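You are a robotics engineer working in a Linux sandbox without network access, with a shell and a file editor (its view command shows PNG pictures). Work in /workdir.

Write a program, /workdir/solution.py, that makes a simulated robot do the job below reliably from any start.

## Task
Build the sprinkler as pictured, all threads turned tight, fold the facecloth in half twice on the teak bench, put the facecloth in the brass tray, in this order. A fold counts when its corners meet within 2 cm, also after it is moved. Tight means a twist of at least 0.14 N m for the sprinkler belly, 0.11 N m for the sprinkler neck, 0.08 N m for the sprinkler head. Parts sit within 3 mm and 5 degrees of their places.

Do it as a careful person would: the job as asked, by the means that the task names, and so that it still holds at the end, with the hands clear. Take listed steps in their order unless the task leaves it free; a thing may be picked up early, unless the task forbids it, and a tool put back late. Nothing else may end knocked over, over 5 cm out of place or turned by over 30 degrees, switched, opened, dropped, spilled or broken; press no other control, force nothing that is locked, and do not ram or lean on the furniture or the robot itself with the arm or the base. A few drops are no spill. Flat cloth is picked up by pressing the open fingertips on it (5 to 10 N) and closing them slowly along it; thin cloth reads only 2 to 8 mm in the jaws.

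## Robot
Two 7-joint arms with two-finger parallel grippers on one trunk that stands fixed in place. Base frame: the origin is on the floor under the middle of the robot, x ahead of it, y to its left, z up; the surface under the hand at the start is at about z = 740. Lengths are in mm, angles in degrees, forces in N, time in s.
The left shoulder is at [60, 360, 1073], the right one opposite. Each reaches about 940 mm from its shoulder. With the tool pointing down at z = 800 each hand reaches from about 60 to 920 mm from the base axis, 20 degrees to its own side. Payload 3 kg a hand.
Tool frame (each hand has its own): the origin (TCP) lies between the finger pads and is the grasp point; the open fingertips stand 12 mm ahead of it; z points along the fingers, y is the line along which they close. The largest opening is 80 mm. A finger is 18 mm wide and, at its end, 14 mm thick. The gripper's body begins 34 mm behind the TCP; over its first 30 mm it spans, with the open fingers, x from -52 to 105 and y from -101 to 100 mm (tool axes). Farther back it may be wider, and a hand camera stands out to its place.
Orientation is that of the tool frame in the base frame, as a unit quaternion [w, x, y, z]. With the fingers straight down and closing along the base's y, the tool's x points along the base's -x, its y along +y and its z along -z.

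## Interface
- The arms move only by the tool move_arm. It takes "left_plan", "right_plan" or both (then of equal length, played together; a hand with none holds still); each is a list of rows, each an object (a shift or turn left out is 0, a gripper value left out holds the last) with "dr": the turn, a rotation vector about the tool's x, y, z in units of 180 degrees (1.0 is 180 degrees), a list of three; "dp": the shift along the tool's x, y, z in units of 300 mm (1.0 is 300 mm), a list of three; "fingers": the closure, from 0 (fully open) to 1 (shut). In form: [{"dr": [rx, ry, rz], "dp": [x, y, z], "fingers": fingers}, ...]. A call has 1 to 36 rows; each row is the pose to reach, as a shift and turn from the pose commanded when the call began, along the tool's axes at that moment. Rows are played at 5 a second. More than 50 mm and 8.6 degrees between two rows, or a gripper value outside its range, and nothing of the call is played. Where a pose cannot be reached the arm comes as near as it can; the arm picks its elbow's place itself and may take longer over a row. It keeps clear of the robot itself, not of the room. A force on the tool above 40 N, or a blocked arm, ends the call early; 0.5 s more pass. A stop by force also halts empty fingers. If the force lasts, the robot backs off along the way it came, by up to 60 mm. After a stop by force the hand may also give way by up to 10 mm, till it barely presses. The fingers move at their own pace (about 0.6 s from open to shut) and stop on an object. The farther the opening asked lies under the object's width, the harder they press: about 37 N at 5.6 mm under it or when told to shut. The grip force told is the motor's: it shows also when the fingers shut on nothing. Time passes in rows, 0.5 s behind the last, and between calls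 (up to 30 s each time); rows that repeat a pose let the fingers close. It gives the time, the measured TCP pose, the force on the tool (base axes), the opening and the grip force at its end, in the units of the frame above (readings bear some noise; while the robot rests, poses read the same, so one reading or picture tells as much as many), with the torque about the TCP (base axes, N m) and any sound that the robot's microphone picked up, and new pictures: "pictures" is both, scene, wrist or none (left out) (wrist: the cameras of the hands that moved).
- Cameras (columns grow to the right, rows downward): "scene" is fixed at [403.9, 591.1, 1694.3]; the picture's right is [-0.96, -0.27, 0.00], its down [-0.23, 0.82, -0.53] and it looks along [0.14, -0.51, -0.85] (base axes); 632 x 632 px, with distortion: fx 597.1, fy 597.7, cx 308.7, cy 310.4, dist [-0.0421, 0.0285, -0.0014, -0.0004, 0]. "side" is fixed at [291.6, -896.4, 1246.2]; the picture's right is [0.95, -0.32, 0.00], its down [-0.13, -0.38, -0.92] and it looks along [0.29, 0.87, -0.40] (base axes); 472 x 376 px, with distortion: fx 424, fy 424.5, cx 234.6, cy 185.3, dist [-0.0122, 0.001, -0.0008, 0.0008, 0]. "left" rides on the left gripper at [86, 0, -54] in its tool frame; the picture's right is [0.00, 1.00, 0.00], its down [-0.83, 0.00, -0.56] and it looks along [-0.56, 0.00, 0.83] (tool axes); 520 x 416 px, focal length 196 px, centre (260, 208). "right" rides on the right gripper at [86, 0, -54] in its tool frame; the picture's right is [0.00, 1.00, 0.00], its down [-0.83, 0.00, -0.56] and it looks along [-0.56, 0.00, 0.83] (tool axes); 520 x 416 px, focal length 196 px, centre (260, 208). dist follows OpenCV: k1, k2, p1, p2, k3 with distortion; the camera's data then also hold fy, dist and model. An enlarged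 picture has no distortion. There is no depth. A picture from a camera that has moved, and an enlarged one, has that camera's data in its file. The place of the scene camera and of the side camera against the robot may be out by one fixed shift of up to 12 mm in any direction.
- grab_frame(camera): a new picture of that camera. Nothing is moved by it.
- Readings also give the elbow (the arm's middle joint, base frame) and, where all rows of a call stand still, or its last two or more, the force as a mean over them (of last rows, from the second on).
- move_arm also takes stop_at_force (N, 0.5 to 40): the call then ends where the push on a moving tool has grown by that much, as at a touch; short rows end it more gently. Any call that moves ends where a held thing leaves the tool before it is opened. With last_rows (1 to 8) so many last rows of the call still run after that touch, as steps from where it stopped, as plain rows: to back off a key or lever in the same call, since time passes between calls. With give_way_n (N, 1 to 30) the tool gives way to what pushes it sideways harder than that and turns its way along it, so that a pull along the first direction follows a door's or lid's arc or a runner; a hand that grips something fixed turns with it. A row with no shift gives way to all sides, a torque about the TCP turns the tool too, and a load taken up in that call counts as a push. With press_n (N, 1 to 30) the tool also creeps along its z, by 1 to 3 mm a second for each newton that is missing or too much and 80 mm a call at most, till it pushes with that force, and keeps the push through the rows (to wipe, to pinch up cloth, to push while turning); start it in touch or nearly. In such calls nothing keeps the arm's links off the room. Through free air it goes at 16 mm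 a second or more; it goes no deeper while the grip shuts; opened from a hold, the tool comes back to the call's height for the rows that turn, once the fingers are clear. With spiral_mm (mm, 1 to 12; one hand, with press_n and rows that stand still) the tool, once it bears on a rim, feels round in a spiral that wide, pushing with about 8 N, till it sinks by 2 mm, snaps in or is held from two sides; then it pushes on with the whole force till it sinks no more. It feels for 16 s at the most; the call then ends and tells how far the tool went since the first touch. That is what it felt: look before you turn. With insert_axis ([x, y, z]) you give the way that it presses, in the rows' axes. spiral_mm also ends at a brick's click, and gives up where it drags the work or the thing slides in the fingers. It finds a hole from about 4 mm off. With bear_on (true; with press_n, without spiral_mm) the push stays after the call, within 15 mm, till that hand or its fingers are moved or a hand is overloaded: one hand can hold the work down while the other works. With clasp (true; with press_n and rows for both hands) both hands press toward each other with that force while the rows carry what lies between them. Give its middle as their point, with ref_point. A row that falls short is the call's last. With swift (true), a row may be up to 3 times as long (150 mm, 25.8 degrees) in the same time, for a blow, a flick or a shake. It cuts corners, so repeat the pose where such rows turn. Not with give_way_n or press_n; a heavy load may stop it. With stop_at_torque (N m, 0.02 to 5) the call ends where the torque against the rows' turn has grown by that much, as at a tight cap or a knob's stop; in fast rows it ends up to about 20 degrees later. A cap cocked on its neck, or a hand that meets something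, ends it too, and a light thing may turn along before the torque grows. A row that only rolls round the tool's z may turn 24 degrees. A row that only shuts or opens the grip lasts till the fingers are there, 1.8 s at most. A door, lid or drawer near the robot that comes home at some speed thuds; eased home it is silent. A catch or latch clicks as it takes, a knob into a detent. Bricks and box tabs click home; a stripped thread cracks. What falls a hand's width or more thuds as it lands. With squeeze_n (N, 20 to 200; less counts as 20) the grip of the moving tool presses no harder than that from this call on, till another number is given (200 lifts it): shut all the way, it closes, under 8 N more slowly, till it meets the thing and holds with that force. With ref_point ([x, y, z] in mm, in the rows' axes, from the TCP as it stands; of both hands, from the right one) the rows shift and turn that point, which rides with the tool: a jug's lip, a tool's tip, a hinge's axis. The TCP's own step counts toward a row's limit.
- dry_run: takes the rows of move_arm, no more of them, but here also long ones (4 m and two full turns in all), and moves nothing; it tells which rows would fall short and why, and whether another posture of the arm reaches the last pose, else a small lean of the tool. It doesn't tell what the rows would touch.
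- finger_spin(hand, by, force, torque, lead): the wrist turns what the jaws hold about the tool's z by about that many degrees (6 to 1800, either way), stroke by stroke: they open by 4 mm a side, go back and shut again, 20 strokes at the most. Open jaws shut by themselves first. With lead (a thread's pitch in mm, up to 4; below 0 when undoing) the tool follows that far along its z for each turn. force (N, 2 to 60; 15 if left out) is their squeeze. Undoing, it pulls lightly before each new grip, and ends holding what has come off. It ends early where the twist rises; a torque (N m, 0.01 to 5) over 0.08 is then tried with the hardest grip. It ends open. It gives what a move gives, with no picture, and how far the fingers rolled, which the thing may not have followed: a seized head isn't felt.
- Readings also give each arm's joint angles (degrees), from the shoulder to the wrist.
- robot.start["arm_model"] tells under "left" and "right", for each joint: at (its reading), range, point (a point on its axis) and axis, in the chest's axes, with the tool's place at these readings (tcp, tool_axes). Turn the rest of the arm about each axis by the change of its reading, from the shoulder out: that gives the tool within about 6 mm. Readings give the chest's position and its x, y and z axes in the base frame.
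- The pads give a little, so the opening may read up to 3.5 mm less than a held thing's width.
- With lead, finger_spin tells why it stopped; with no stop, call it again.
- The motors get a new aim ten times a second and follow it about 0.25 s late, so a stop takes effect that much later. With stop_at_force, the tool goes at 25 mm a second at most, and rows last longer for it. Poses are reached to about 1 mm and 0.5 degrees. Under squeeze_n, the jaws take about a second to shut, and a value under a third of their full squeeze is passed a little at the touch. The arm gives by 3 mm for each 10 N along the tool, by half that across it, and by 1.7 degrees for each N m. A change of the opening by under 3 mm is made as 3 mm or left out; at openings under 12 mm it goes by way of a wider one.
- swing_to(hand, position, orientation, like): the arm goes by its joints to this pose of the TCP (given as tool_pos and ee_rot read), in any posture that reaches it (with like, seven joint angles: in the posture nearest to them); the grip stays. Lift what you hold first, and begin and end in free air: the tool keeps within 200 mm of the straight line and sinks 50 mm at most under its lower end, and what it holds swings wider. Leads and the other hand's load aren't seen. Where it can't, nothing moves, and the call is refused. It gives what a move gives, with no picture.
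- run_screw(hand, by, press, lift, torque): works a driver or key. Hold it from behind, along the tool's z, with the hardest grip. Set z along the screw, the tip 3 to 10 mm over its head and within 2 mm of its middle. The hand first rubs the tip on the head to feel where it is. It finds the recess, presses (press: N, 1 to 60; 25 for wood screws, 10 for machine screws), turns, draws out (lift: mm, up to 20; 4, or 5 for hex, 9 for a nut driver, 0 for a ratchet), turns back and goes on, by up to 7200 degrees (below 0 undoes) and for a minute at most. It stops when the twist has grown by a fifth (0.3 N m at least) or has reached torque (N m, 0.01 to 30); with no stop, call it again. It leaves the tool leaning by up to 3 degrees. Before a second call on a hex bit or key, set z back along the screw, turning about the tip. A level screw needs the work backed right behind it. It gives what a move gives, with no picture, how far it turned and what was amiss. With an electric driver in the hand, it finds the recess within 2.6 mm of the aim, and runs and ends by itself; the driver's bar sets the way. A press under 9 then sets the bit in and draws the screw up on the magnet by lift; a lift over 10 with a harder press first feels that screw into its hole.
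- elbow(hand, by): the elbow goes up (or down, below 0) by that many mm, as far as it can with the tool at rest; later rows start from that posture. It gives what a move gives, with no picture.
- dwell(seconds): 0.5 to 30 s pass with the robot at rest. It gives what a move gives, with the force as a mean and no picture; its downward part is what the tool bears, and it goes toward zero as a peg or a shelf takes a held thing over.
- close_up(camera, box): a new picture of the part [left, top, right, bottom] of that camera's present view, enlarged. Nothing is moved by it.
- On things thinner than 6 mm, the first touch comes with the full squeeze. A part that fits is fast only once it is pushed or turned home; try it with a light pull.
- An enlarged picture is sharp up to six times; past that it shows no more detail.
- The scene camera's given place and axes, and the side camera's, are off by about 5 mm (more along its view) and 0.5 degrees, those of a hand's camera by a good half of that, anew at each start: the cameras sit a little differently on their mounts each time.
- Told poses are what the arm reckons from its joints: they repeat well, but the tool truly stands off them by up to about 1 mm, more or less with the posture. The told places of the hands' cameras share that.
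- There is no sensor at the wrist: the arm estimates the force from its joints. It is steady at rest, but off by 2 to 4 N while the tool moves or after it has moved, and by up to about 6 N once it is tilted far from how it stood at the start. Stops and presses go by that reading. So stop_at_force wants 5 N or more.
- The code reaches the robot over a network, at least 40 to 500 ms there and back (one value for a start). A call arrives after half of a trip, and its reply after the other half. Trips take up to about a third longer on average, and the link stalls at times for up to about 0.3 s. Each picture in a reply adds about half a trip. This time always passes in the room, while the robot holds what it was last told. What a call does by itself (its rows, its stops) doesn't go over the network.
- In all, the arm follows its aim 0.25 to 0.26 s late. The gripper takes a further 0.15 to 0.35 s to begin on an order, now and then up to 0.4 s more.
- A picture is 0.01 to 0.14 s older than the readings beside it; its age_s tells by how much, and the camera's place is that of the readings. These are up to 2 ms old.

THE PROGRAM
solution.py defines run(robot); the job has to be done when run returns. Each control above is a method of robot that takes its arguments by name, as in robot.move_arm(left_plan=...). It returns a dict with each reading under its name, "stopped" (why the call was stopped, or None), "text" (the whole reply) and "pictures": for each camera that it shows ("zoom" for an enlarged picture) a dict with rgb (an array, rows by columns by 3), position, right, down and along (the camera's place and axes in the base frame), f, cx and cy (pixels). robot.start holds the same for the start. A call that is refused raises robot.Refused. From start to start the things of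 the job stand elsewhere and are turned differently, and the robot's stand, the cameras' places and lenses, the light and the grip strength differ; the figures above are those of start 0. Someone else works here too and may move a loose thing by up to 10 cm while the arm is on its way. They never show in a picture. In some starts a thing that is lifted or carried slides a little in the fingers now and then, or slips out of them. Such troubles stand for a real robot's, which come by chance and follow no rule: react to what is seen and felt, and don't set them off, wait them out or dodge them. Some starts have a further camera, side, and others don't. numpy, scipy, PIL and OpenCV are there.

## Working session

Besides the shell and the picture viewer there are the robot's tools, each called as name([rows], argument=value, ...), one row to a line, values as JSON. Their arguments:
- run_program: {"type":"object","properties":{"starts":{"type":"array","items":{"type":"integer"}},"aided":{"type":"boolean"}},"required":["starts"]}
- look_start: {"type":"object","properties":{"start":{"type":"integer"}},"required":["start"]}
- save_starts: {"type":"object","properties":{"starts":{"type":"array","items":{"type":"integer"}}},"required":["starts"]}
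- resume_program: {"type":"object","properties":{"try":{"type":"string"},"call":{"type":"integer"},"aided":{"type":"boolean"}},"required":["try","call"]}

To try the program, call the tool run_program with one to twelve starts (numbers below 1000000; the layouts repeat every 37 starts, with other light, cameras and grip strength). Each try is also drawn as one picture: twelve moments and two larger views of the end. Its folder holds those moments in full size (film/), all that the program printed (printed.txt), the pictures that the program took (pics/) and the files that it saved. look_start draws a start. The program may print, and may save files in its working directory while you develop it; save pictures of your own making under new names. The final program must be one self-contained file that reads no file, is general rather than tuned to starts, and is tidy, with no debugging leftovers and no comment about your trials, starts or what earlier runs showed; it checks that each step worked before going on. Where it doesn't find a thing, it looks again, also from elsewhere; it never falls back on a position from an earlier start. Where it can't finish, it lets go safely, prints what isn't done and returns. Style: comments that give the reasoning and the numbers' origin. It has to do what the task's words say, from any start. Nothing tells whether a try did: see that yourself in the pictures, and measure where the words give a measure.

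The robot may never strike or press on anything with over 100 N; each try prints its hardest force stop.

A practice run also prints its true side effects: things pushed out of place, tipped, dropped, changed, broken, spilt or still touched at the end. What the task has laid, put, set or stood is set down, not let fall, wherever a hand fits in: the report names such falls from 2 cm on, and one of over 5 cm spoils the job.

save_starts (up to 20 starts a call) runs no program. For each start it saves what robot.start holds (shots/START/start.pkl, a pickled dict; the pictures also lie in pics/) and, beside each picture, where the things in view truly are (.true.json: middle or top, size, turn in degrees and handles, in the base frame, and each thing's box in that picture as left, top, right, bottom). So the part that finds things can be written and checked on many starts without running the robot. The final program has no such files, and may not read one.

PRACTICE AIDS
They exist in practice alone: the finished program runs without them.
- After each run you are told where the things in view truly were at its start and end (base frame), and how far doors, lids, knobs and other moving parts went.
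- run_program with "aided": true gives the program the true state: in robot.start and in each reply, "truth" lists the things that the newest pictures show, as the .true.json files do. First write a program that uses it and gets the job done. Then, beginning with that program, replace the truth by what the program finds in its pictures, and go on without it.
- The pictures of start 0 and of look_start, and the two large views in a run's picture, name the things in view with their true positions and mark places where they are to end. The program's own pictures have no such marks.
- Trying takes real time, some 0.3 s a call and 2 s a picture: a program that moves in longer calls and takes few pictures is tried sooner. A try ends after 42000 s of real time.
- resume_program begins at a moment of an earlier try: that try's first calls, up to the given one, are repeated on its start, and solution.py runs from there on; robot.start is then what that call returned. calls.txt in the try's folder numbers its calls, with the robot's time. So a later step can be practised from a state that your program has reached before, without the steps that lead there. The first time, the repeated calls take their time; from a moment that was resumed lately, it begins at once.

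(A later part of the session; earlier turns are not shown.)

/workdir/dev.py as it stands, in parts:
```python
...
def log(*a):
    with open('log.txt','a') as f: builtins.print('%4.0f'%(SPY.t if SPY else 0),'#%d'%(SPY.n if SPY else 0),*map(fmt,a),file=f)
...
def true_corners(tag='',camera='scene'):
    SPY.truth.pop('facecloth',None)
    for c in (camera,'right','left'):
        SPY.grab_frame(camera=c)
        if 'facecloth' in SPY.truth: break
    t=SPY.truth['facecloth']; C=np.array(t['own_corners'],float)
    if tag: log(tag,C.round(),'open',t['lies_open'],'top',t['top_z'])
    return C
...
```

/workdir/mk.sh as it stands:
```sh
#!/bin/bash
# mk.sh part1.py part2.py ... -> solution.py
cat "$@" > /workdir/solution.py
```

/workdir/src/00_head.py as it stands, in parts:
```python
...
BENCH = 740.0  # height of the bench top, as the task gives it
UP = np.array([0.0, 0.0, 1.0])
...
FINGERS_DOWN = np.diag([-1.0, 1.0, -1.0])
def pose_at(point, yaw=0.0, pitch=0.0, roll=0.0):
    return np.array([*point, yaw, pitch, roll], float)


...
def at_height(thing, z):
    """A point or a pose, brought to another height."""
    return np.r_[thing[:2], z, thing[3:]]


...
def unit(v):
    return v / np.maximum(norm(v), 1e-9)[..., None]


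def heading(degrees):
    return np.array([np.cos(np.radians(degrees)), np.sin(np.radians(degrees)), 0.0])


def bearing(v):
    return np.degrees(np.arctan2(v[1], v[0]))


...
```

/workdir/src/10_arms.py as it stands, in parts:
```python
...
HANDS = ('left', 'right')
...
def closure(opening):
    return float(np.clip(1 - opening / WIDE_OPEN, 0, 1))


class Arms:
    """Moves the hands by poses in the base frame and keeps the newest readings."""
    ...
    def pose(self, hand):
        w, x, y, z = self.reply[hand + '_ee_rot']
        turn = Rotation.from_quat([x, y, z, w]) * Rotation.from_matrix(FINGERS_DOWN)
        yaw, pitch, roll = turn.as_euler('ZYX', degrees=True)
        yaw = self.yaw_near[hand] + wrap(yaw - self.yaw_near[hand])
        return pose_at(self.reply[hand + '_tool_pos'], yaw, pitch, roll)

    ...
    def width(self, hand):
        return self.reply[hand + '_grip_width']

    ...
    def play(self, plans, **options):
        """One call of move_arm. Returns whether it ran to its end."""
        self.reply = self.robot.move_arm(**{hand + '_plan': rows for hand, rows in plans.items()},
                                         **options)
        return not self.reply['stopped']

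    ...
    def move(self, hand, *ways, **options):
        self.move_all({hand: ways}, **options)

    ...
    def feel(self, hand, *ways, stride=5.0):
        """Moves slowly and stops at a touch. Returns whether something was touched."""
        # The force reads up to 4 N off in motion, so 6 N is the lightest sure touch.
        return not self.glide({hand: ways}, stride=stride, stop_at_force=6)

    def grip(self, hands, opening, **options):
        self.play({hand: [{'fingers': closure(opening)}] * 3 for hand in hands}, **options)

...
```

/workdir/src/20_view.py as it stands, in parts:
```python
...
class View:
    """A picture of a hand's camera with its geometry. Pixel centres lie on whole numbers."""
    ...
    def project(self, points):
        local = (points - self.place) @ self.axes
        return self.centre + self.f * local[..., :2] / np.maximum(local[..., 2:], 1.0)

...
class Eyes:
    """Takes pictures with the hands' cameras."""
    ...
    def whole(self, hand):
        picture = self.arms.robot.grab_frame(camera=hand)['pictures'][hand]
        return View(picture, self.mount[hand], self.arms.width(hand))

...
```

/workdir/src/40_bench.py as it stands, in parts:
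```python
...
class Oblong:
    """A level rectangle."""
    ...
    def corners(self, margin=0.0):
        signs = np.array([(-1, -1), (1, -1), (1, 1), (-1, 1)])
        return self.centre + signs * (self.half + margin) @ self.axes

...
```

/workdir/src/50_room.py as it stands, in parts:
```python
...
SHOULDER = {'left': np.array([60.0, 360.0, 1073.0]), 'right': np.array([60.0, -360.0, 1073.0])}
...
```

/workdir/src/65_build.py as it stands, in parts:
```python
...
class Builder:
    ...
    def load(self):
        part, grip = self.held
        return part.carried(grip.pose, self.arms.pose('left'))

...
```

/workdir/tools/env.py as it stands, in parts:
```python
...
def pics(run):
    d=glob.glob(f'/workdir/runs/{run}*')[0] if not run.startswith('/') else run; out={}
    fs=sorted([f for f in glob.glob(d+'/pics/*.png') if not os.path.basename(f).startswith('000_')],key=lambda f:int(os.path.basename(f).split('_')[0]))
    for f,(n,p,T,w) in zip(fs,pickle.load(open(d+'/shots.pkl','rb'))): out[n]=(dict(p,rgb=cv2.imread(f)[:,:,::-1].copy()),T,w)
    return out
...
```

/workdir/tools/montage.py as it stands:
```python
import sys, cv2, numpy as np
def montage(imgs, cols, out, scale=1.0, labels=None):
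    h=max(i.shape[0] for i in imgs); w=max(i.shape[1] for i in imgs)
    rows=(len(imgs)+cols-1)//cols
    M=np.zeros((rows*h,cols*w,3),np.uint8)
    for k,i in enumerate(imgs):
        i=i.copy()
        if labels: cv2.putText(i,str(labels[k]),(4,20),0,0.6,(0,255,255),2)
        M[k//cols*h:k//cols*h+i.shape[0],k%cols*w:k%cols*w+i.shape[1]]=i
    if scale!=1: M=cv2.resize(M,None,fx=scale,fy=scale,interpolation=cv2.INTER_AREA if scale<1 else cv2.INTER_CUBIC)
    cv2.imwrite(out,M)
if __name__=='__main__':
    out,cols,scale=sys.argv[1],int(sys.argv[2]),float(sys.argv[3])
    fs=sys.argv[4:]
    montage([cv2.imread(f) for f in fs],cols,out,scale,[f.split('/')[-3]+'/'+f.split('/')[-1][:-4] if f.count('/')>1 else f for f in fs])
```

View /workdir/v/a.png

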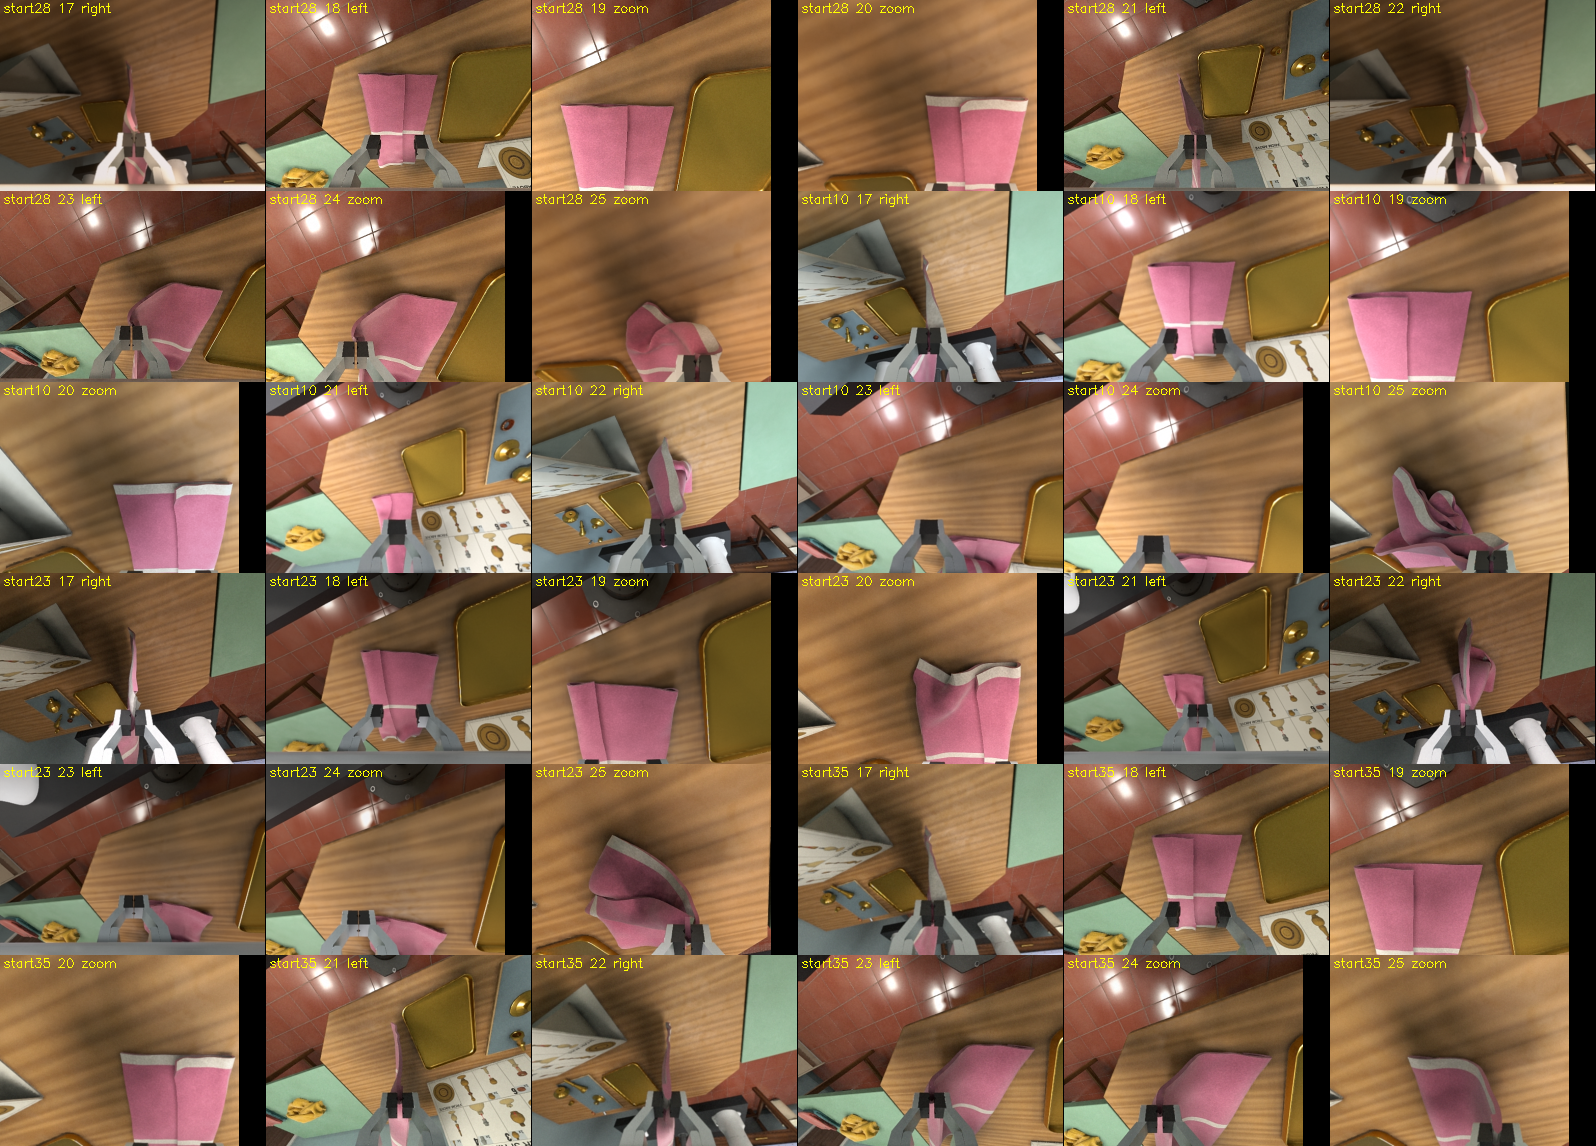

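```bash
cd /workdir
grep -v -e gaps -e '^  *File' -e '^    ' runs/027_start5/log.txt | sed -n '/fold1/,$p' | cut -c1-150|head -12; sed -n 87,93p runs/030_start35/calls.txt; python3 tools/m.py 5 320 030_start24:26~35 030_start35:28~32
```

```text
  83 #50 fold1 [[638 -235 743] [640 -240 780] [318 -41 761] [305 -50 743]] open 0.46 top 780
  83 #50 ERR1 [9.1 -12.9 3.6 4]
 108 #58 pinched 759.4 [600.3 -278.2 758.6 60.9 0.1 0.06] 6.2 [-0.8 -0.8 7.4]
 113 #60 mid [[481 -268 743] [502 -174 874] [329 -49 745] [308 -52 743]] open 0.32 top 903
 118 #63 placed [[419 -230 765] [350 -84 782] [323 -46 746] [307 -51 743]] open 0.24 top 798
 124 #68 fold2 [[420 -231 765] [296 -34 776] [323 -45 746] [307 -51 743]] open 0.25 top 796
 124 #68 ERR2 [[186.2 102.5] [-17.9 -9.5] [11.1 -13] [0 0]] 233
 134 #73 pinched 768.4 [327.4 -141.5 768.2 61 -0.14 -0.21] 14.8 [2 -1.1 7.3]
 139 #75 lifted [[446 -257 893] [399 -113 903] [427 -123 916] [345 -227 817]] open 0.13 top 996
 157 #81    ! [right hand out of reach, approached as far as the arm can: row 3 (row 3: the arm would meet the other arm; short by 12.0 mm and 0.0 deg
 157 #81 Traceback (most recent call last):
<run_path>.Mishap: a pose was out of reach
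87 172.3 s move_arm
88 172.5 s grab_frame
89 172.8 s grab_frame
90 177.8 s move_arm
91 181.2 s move_arm
92 181.4 s grab_frame
93 183.7 s move_arm
```

View /workdir/v/a.png

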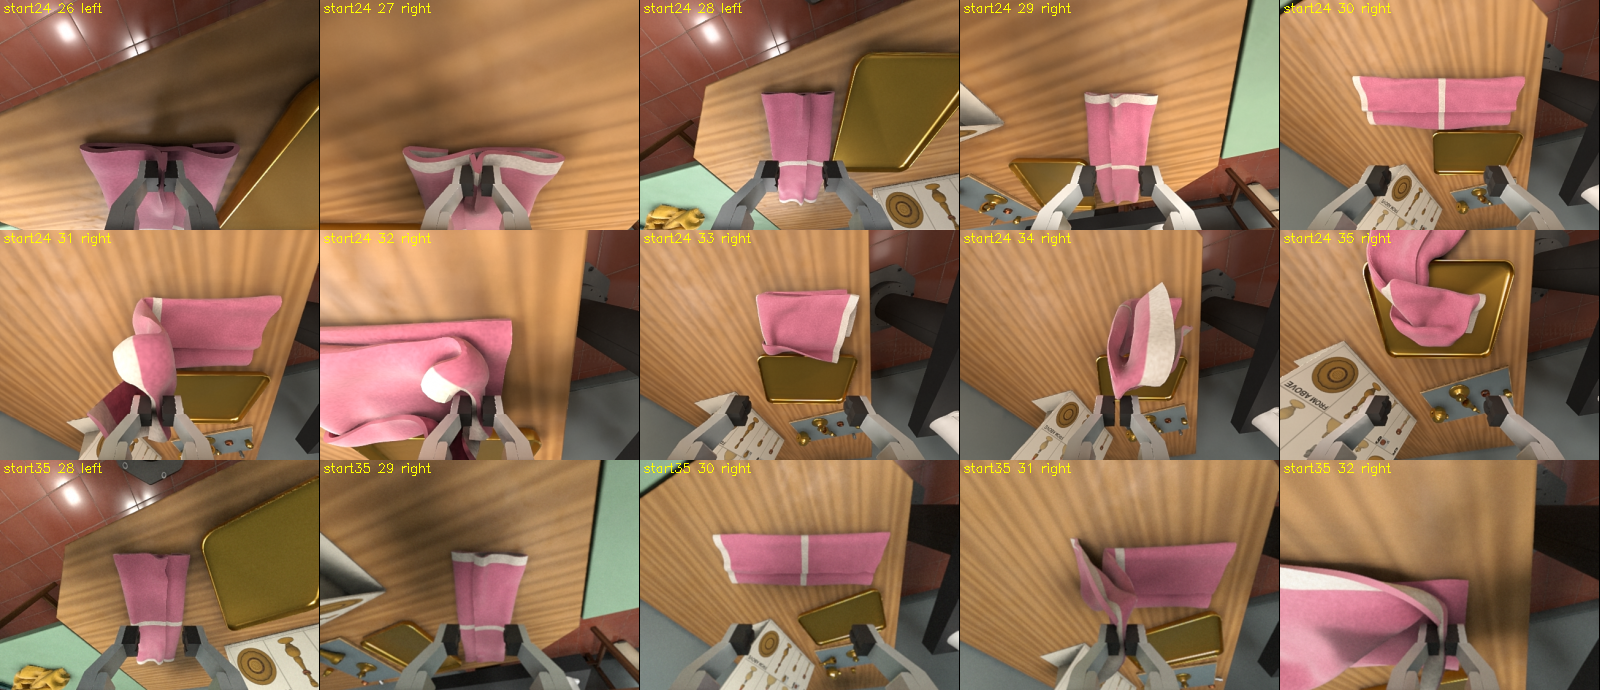

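```bash
cd /workdir && cat > ec.py <<'E'
PARK={h:pose_at(SHOULDER[h]+[530,0,20]) for h in HANDS}
def pinch(A,hand,pose,opening=36,press=7,rows=8):
    A.move(hand,at_height(pose,800),opening=opening)
    A.feel(hand,at_height(pose,BENCH+8))
    z=A.pose(hand)[2]
    A.play({hand:[{'fingers':closure(opening)}]*3},press_n=press)
    z2=A.pose(hand)[2]
    A.play({hand:[{'fingers':f} for f in np.linspace(closure(opening),1,rows).tolist()+[1]*4]},press_n=press)
    log('pinched',hand,z-BENCH,z2-BENCH,A.pose(hand)[2]-BENCH,'w',A.width(hand))
def box(p,r): return Oblong(at_height(p[:3],BENCH),0,(2*r,2*r)).corners()
def spread(tag,C,e): 
    s=np.cross(e,UP); log(tag,[[round((c-C[2])@e),round((c-C[2])@s),round(c[2]-BENCH)] for c in C],'max',spatial.distance.pdist(C[:,:2]).max())
E
cat > e8.py <<'E'
@guarded
def run(R):
    A=Arms(R); E=Eyes(A); A.yaw_near['right']=160
    C=true_corners('start','right'); a=at_height((C[2]+C[3])/2,BENCH); b=at_height((C[0]+C[1])/2,BENCH); e=unit(b-a); y=bearing(e); s=heading(y-90); Y=y+90
    A.move('left',pose_at(at_height(a,1090),y),PARK['left'])
    mid=(a+b)/2+s*68
    A.move('right',pose_at(mid+UP*200,Y),opening=80); E.whole('right')
    pinch(A,'right',pose_at(mid,Y),76,8,16); E.whole('right')
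    def go(*q,**kw): A.move('right',*[pose_at(mid+e*x+UP*h,Y) for x,h in q],**kw)
    go((0,240),stride=12); R.dwell(seconds=1); spread('hang',true_corners('','right'),e); E.whole('left'); R.grab_frame(camera='scene')
    go((-190,215),(-170,200),(-50,160),(60,70),(105,30),stride=12); spread('laid',true_corners('','right'),e)
    A.grip(['right'],40); go((125,40),(150,60),(120,200),stride=12); A.grip(['right'],80)
    go((0,200)); C=true_corners('','right'); spread('fold2',C,e)
    near=at_height(C.mean(0),BENCH)+s*55+e*50
    A.move('right',pose_at(near+UP*120,Y)); pinch(A,'right',pose_at(near,Y),76,8,16); E.whole('right'); spread('pinch',true_corners('','right'),e); hz=A.pose('right')[2]-BENCH
    mid=near
    go((30,80),(140,240),stride=12); R.dwell(seconds=1); spread('hang',true_corners('','right'),e); R.grab_frame(camera='scene')
    go((230,190),(120,140),(30,60),(0,hz+2),stride=12)
    A.play({'right':[{'fingers':f} for f in np.linspace(0.8,closure(76),10).tolist()+[closure(76)]*2]})
    go((0,60),(50,200),stride=12); spread('back',true_corners('','right'),e)
E
./mk.sh src/*.py dev.py ec.py e8.py
```

```text
(no output)
```

resume_program(try="030_start3", call=89, aided=true)

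```text
start 3: the program ran to its end; ended at 259 s after 37 calls; force stops 0; side effects: none; picture: runs/031_start3/film.png
truly, at the start (base frame, mm): sprinkler foot middle [574.0, 222.0, 769.0], turned 83.0 degrees; sieve thimble middle [436.0, 353.0, 762.0], turned -24.0 degrees; petal collar middle [395.0, 175.0, 751.0], turned -55.0 degrees; sprinkler belly middle [660.0, 301.0, 776.0], turned -102.0 degrees; sprinkler neck middle [514.0, 320.0, 761.0], turned -154.0 degrees; sprinkler head middle [405.0, 266.0, 763.0], turned -143.0 degrees; facecloth middle [720.0, -393.0, 761.0], its own corners [[650.0, -307.0, 765.0], [737.0, -280.0, 743.0], [749.0, -327.0, 748.0], [624.0, -464.0, 745.0]], 27% lying open; teak bench top [733.0, 128.0, 740.0], turned -90.0 degrees; towel tray top [544.0, -35.0, 744.0], turned -72.0 degrees; sprinkler board middle [550.0, 270.0, 745.0], turned -89.0 degrees; brass tray middle [544.0, -35.0, 749.0], turned -72.0 degrees; sprinkler leaflet middle [862.0, 198.0, 873.0], turned -86.0 degrees
truly, at the end (base frame, mm): sprinkler foot middle [574.0, 222.0, 769.0], turned 83.0 degrees; sieve thimble middle [436.0, 353.0, 762.0], turned -24.0 degrees; petal collar middle [395.0, 175.0, 751.0], turned -55.0 degrees; sprinkler belly middle [660.0, 301.0, 776.0], turned -102.0 degrees; sprinkler neck middle [514.0, 320.0, 761.0], turned -154.0 degrees; sprinkler head middle [405.0, 266.0, 763.0], turned -143.0 degrees; facecloth middle [590.0, -358.0, 757.0], its own corners [[559.0, -260.0, 744.0], [571.0, -314.0, 746.0], [536.0, -279.0, 743.0], [533.0, -268.0, 746.0]], 24% lying open; teak bench top [733.0, 128.0, 740.0], turned -90.0 degrees; towel tray top [544.0, -35.0, 744.0], turned -72.0 degrees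; sprinkler board middle [550.0, 270.0, 745.0], turned -89.0 degrees; brass tray middle [544.0, -35.0, 749.0], turned -72.0 degrees; sprinkler leaflet middle [862.0, 198.0, 873.0], turned -86.0 degrees
```

```bash
cd /workdir; cut -c1-170 runs/031_start3/log.txt; python3 tools/m.py 4 400 031_start3:1~12
```

```text
 169 #1 start [[775 -340 743] [776 -356 750] [403 -229 743] [408 -220 748]] open 0.51 top 760
 190 #8 pinched right 21.3 20.3 20 w 8.7
 196 #12 hang [[36 -10 60] [13 17 18] [0 0 52] [-21 -12 60]] max 56.6
 208 #17 laid [[35 -36 6] [-27 23 3] [0 0 5] [0 -9 10]] max 85.9
 219 #22 fold2 [[35 -36 6] [-27 23 3] [0 0 5] [0 -9 10]] max 85.9
 232 #27 pinched right 27.9 26.8 27.2 w 18.6
 232 #29 pinch [[8 -29 13] [-22 18 3] [0 0 7] [-8 -6 12]] max 56.2
 240 #32 hang [[17 -33 218] [3 20 170] [0 0 212] [-10 -4 217]] max 54.9
 258 #37 back [[16 -25 4] [44 22 6] [0 0 3] [-6 -9 6]] max 59.7
```

View /workdir/v/a.png

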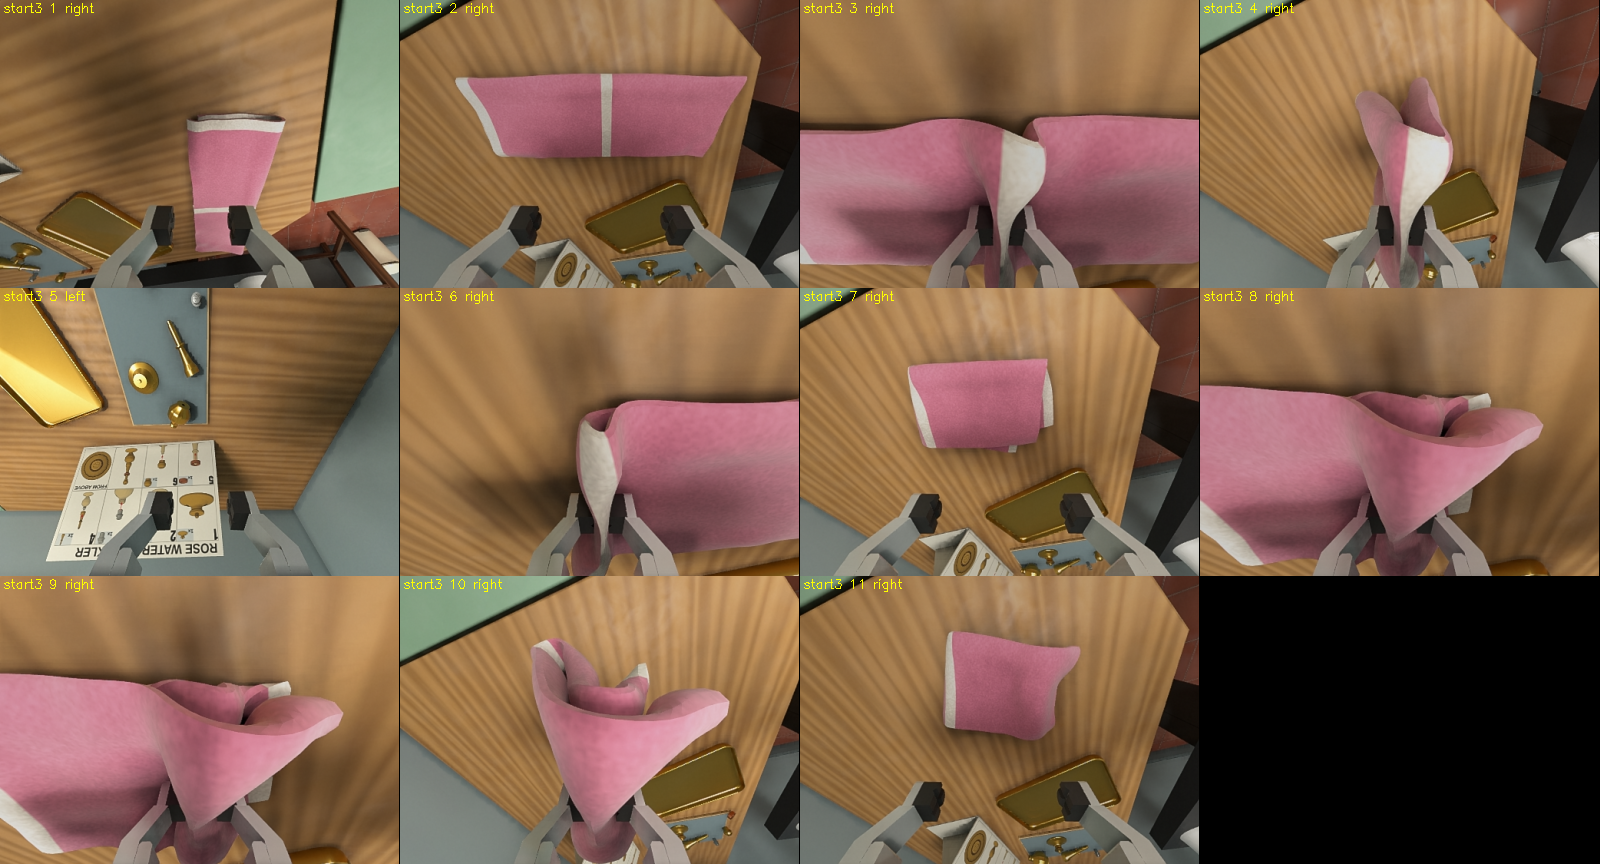

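```bash
cd /workdir
cat > tools/hang.py <<'E'
exec(open('/workdir/tools/env.py').read())
import re
def hang_views(run):
    P=pics(run); d=glob.glob(f'/workdir/runs/{run}')[0]; st,moves=pickle.load(open(d+'/moves.pkl','rb'))
    l=[x for x in open(d+'/log.txt') if 'mount left' in x][-1]; a,b=re.findall(r'\[([^\]]*)\]',l)[:2]; f=lambda s:[float(x) if x not in('-','') else 0 for x in s.split(' ')]
    m=np.r_[f(a),np.radians(f(b))]; out=[]
    for n,(p,T,w) in P.items():
        prev=[x for x in moves if x[0]<n]
        if p['f']>200 and prev and prev[-1][1]=='dwell' and abs(p['along'][2])<0.3:
            r=prev[-1][3]; q=r['right_ee_rot']; yaw=(Rotation.from_quat([*q[1:],q[0]])*Rotation.from_matrix(FINGERS_DOWN)).as_euler('ZYX',degrees=True)[0]
            out.append((View(p,m,w),pose_at(r['right_tool_pos'],yaw),np.array(T['facecloth']['own_corners'],float)))
    return out
E
python3 - <<'E'
exec(open('/workdir/tools/hang.py').read())
rows=[]
for s in (28,5,10,23,3,12):
    H=hang_views(f'030_start{s}'); row=[]
    for v,p,C in H:
        im=v.rgb[:,:,::-1].copy()
        for i,c in enumerate(C):
            q=v.project(c); cv2.circle(im,tuple(q.round().astype(int).tolist()),7,[(255,0,0),(0,0,0),(0,255,0),(0,255,255)][i],2)
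        row.append(cv2.resize(im[10:400,110:410],(200,260),interpolation=cv2.INTER_AREA))
    rows.append(np.hstack(row))
cv2.imwrite('/workdir/v/a.png',np.vstack(rows))
E
```

```text
(no output)
```

View /workdir/v/a.png

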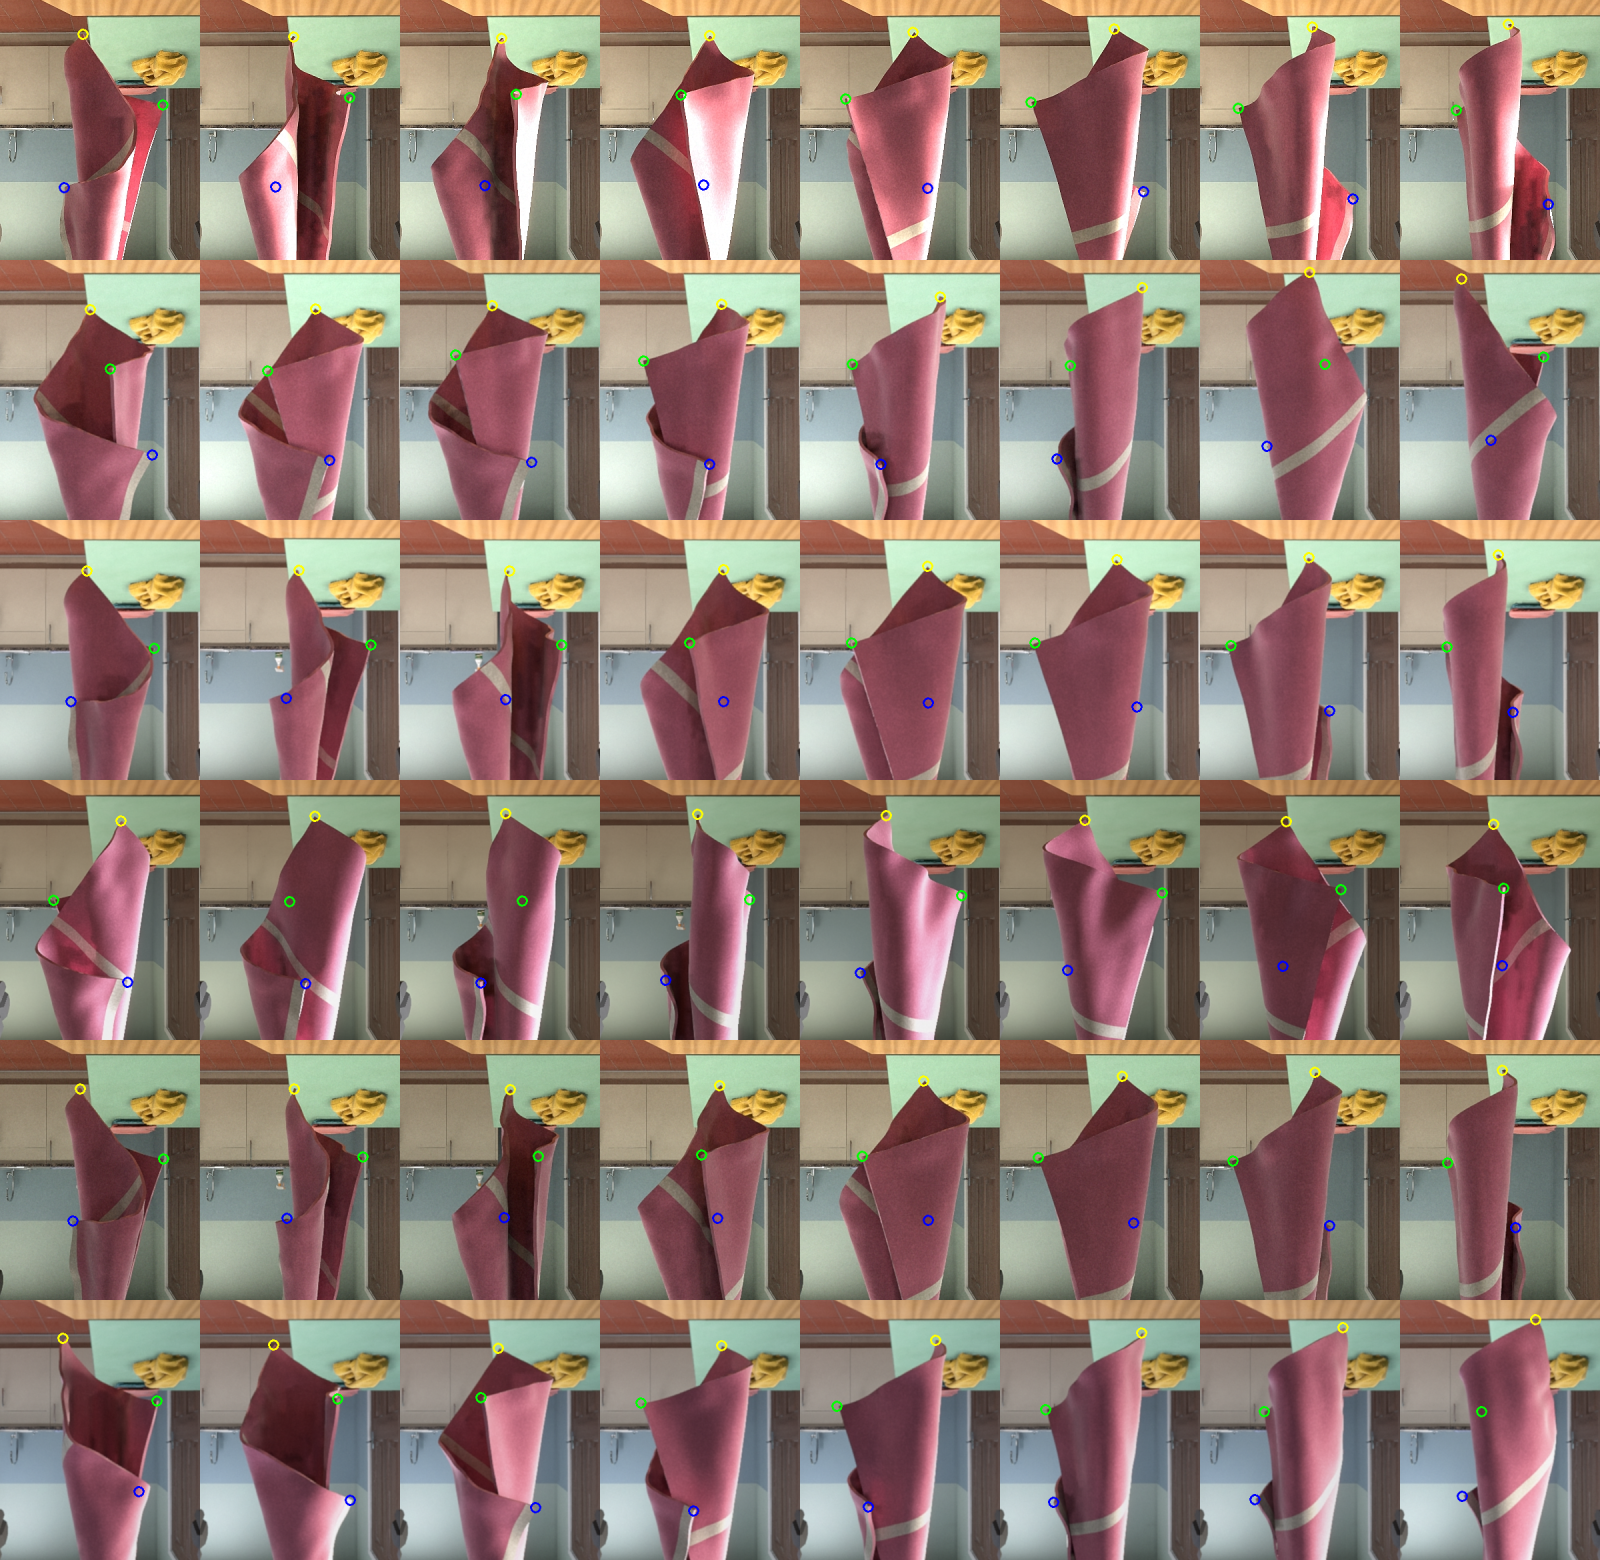

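```bash
cd /workdir && wc -l src/*.py dev.py e9.py ec.py && cat mk.sh
```

```text
   81 src/00_head.py
   64 src/08_chain.py
  129 src/10_arms.py
  116 src/20_view.py
  190 src/30_shapes.py
   79 src/35_fit.py
  153 src/40_bench.py
  109 src/45_search.py
  131 src/50_room.py
  135 src/55_scout.py
  160 src/60_plan.py
  252 src/65_build.py
   37 src/70_cloth.py
   66 dev.py
   97 e9.py
   12 ec.py
 1811 total
#!/bin/bash
# mk.sh part1.py part2.py ... -> solution.py
cat "$@" > /workdir/solution.py
```

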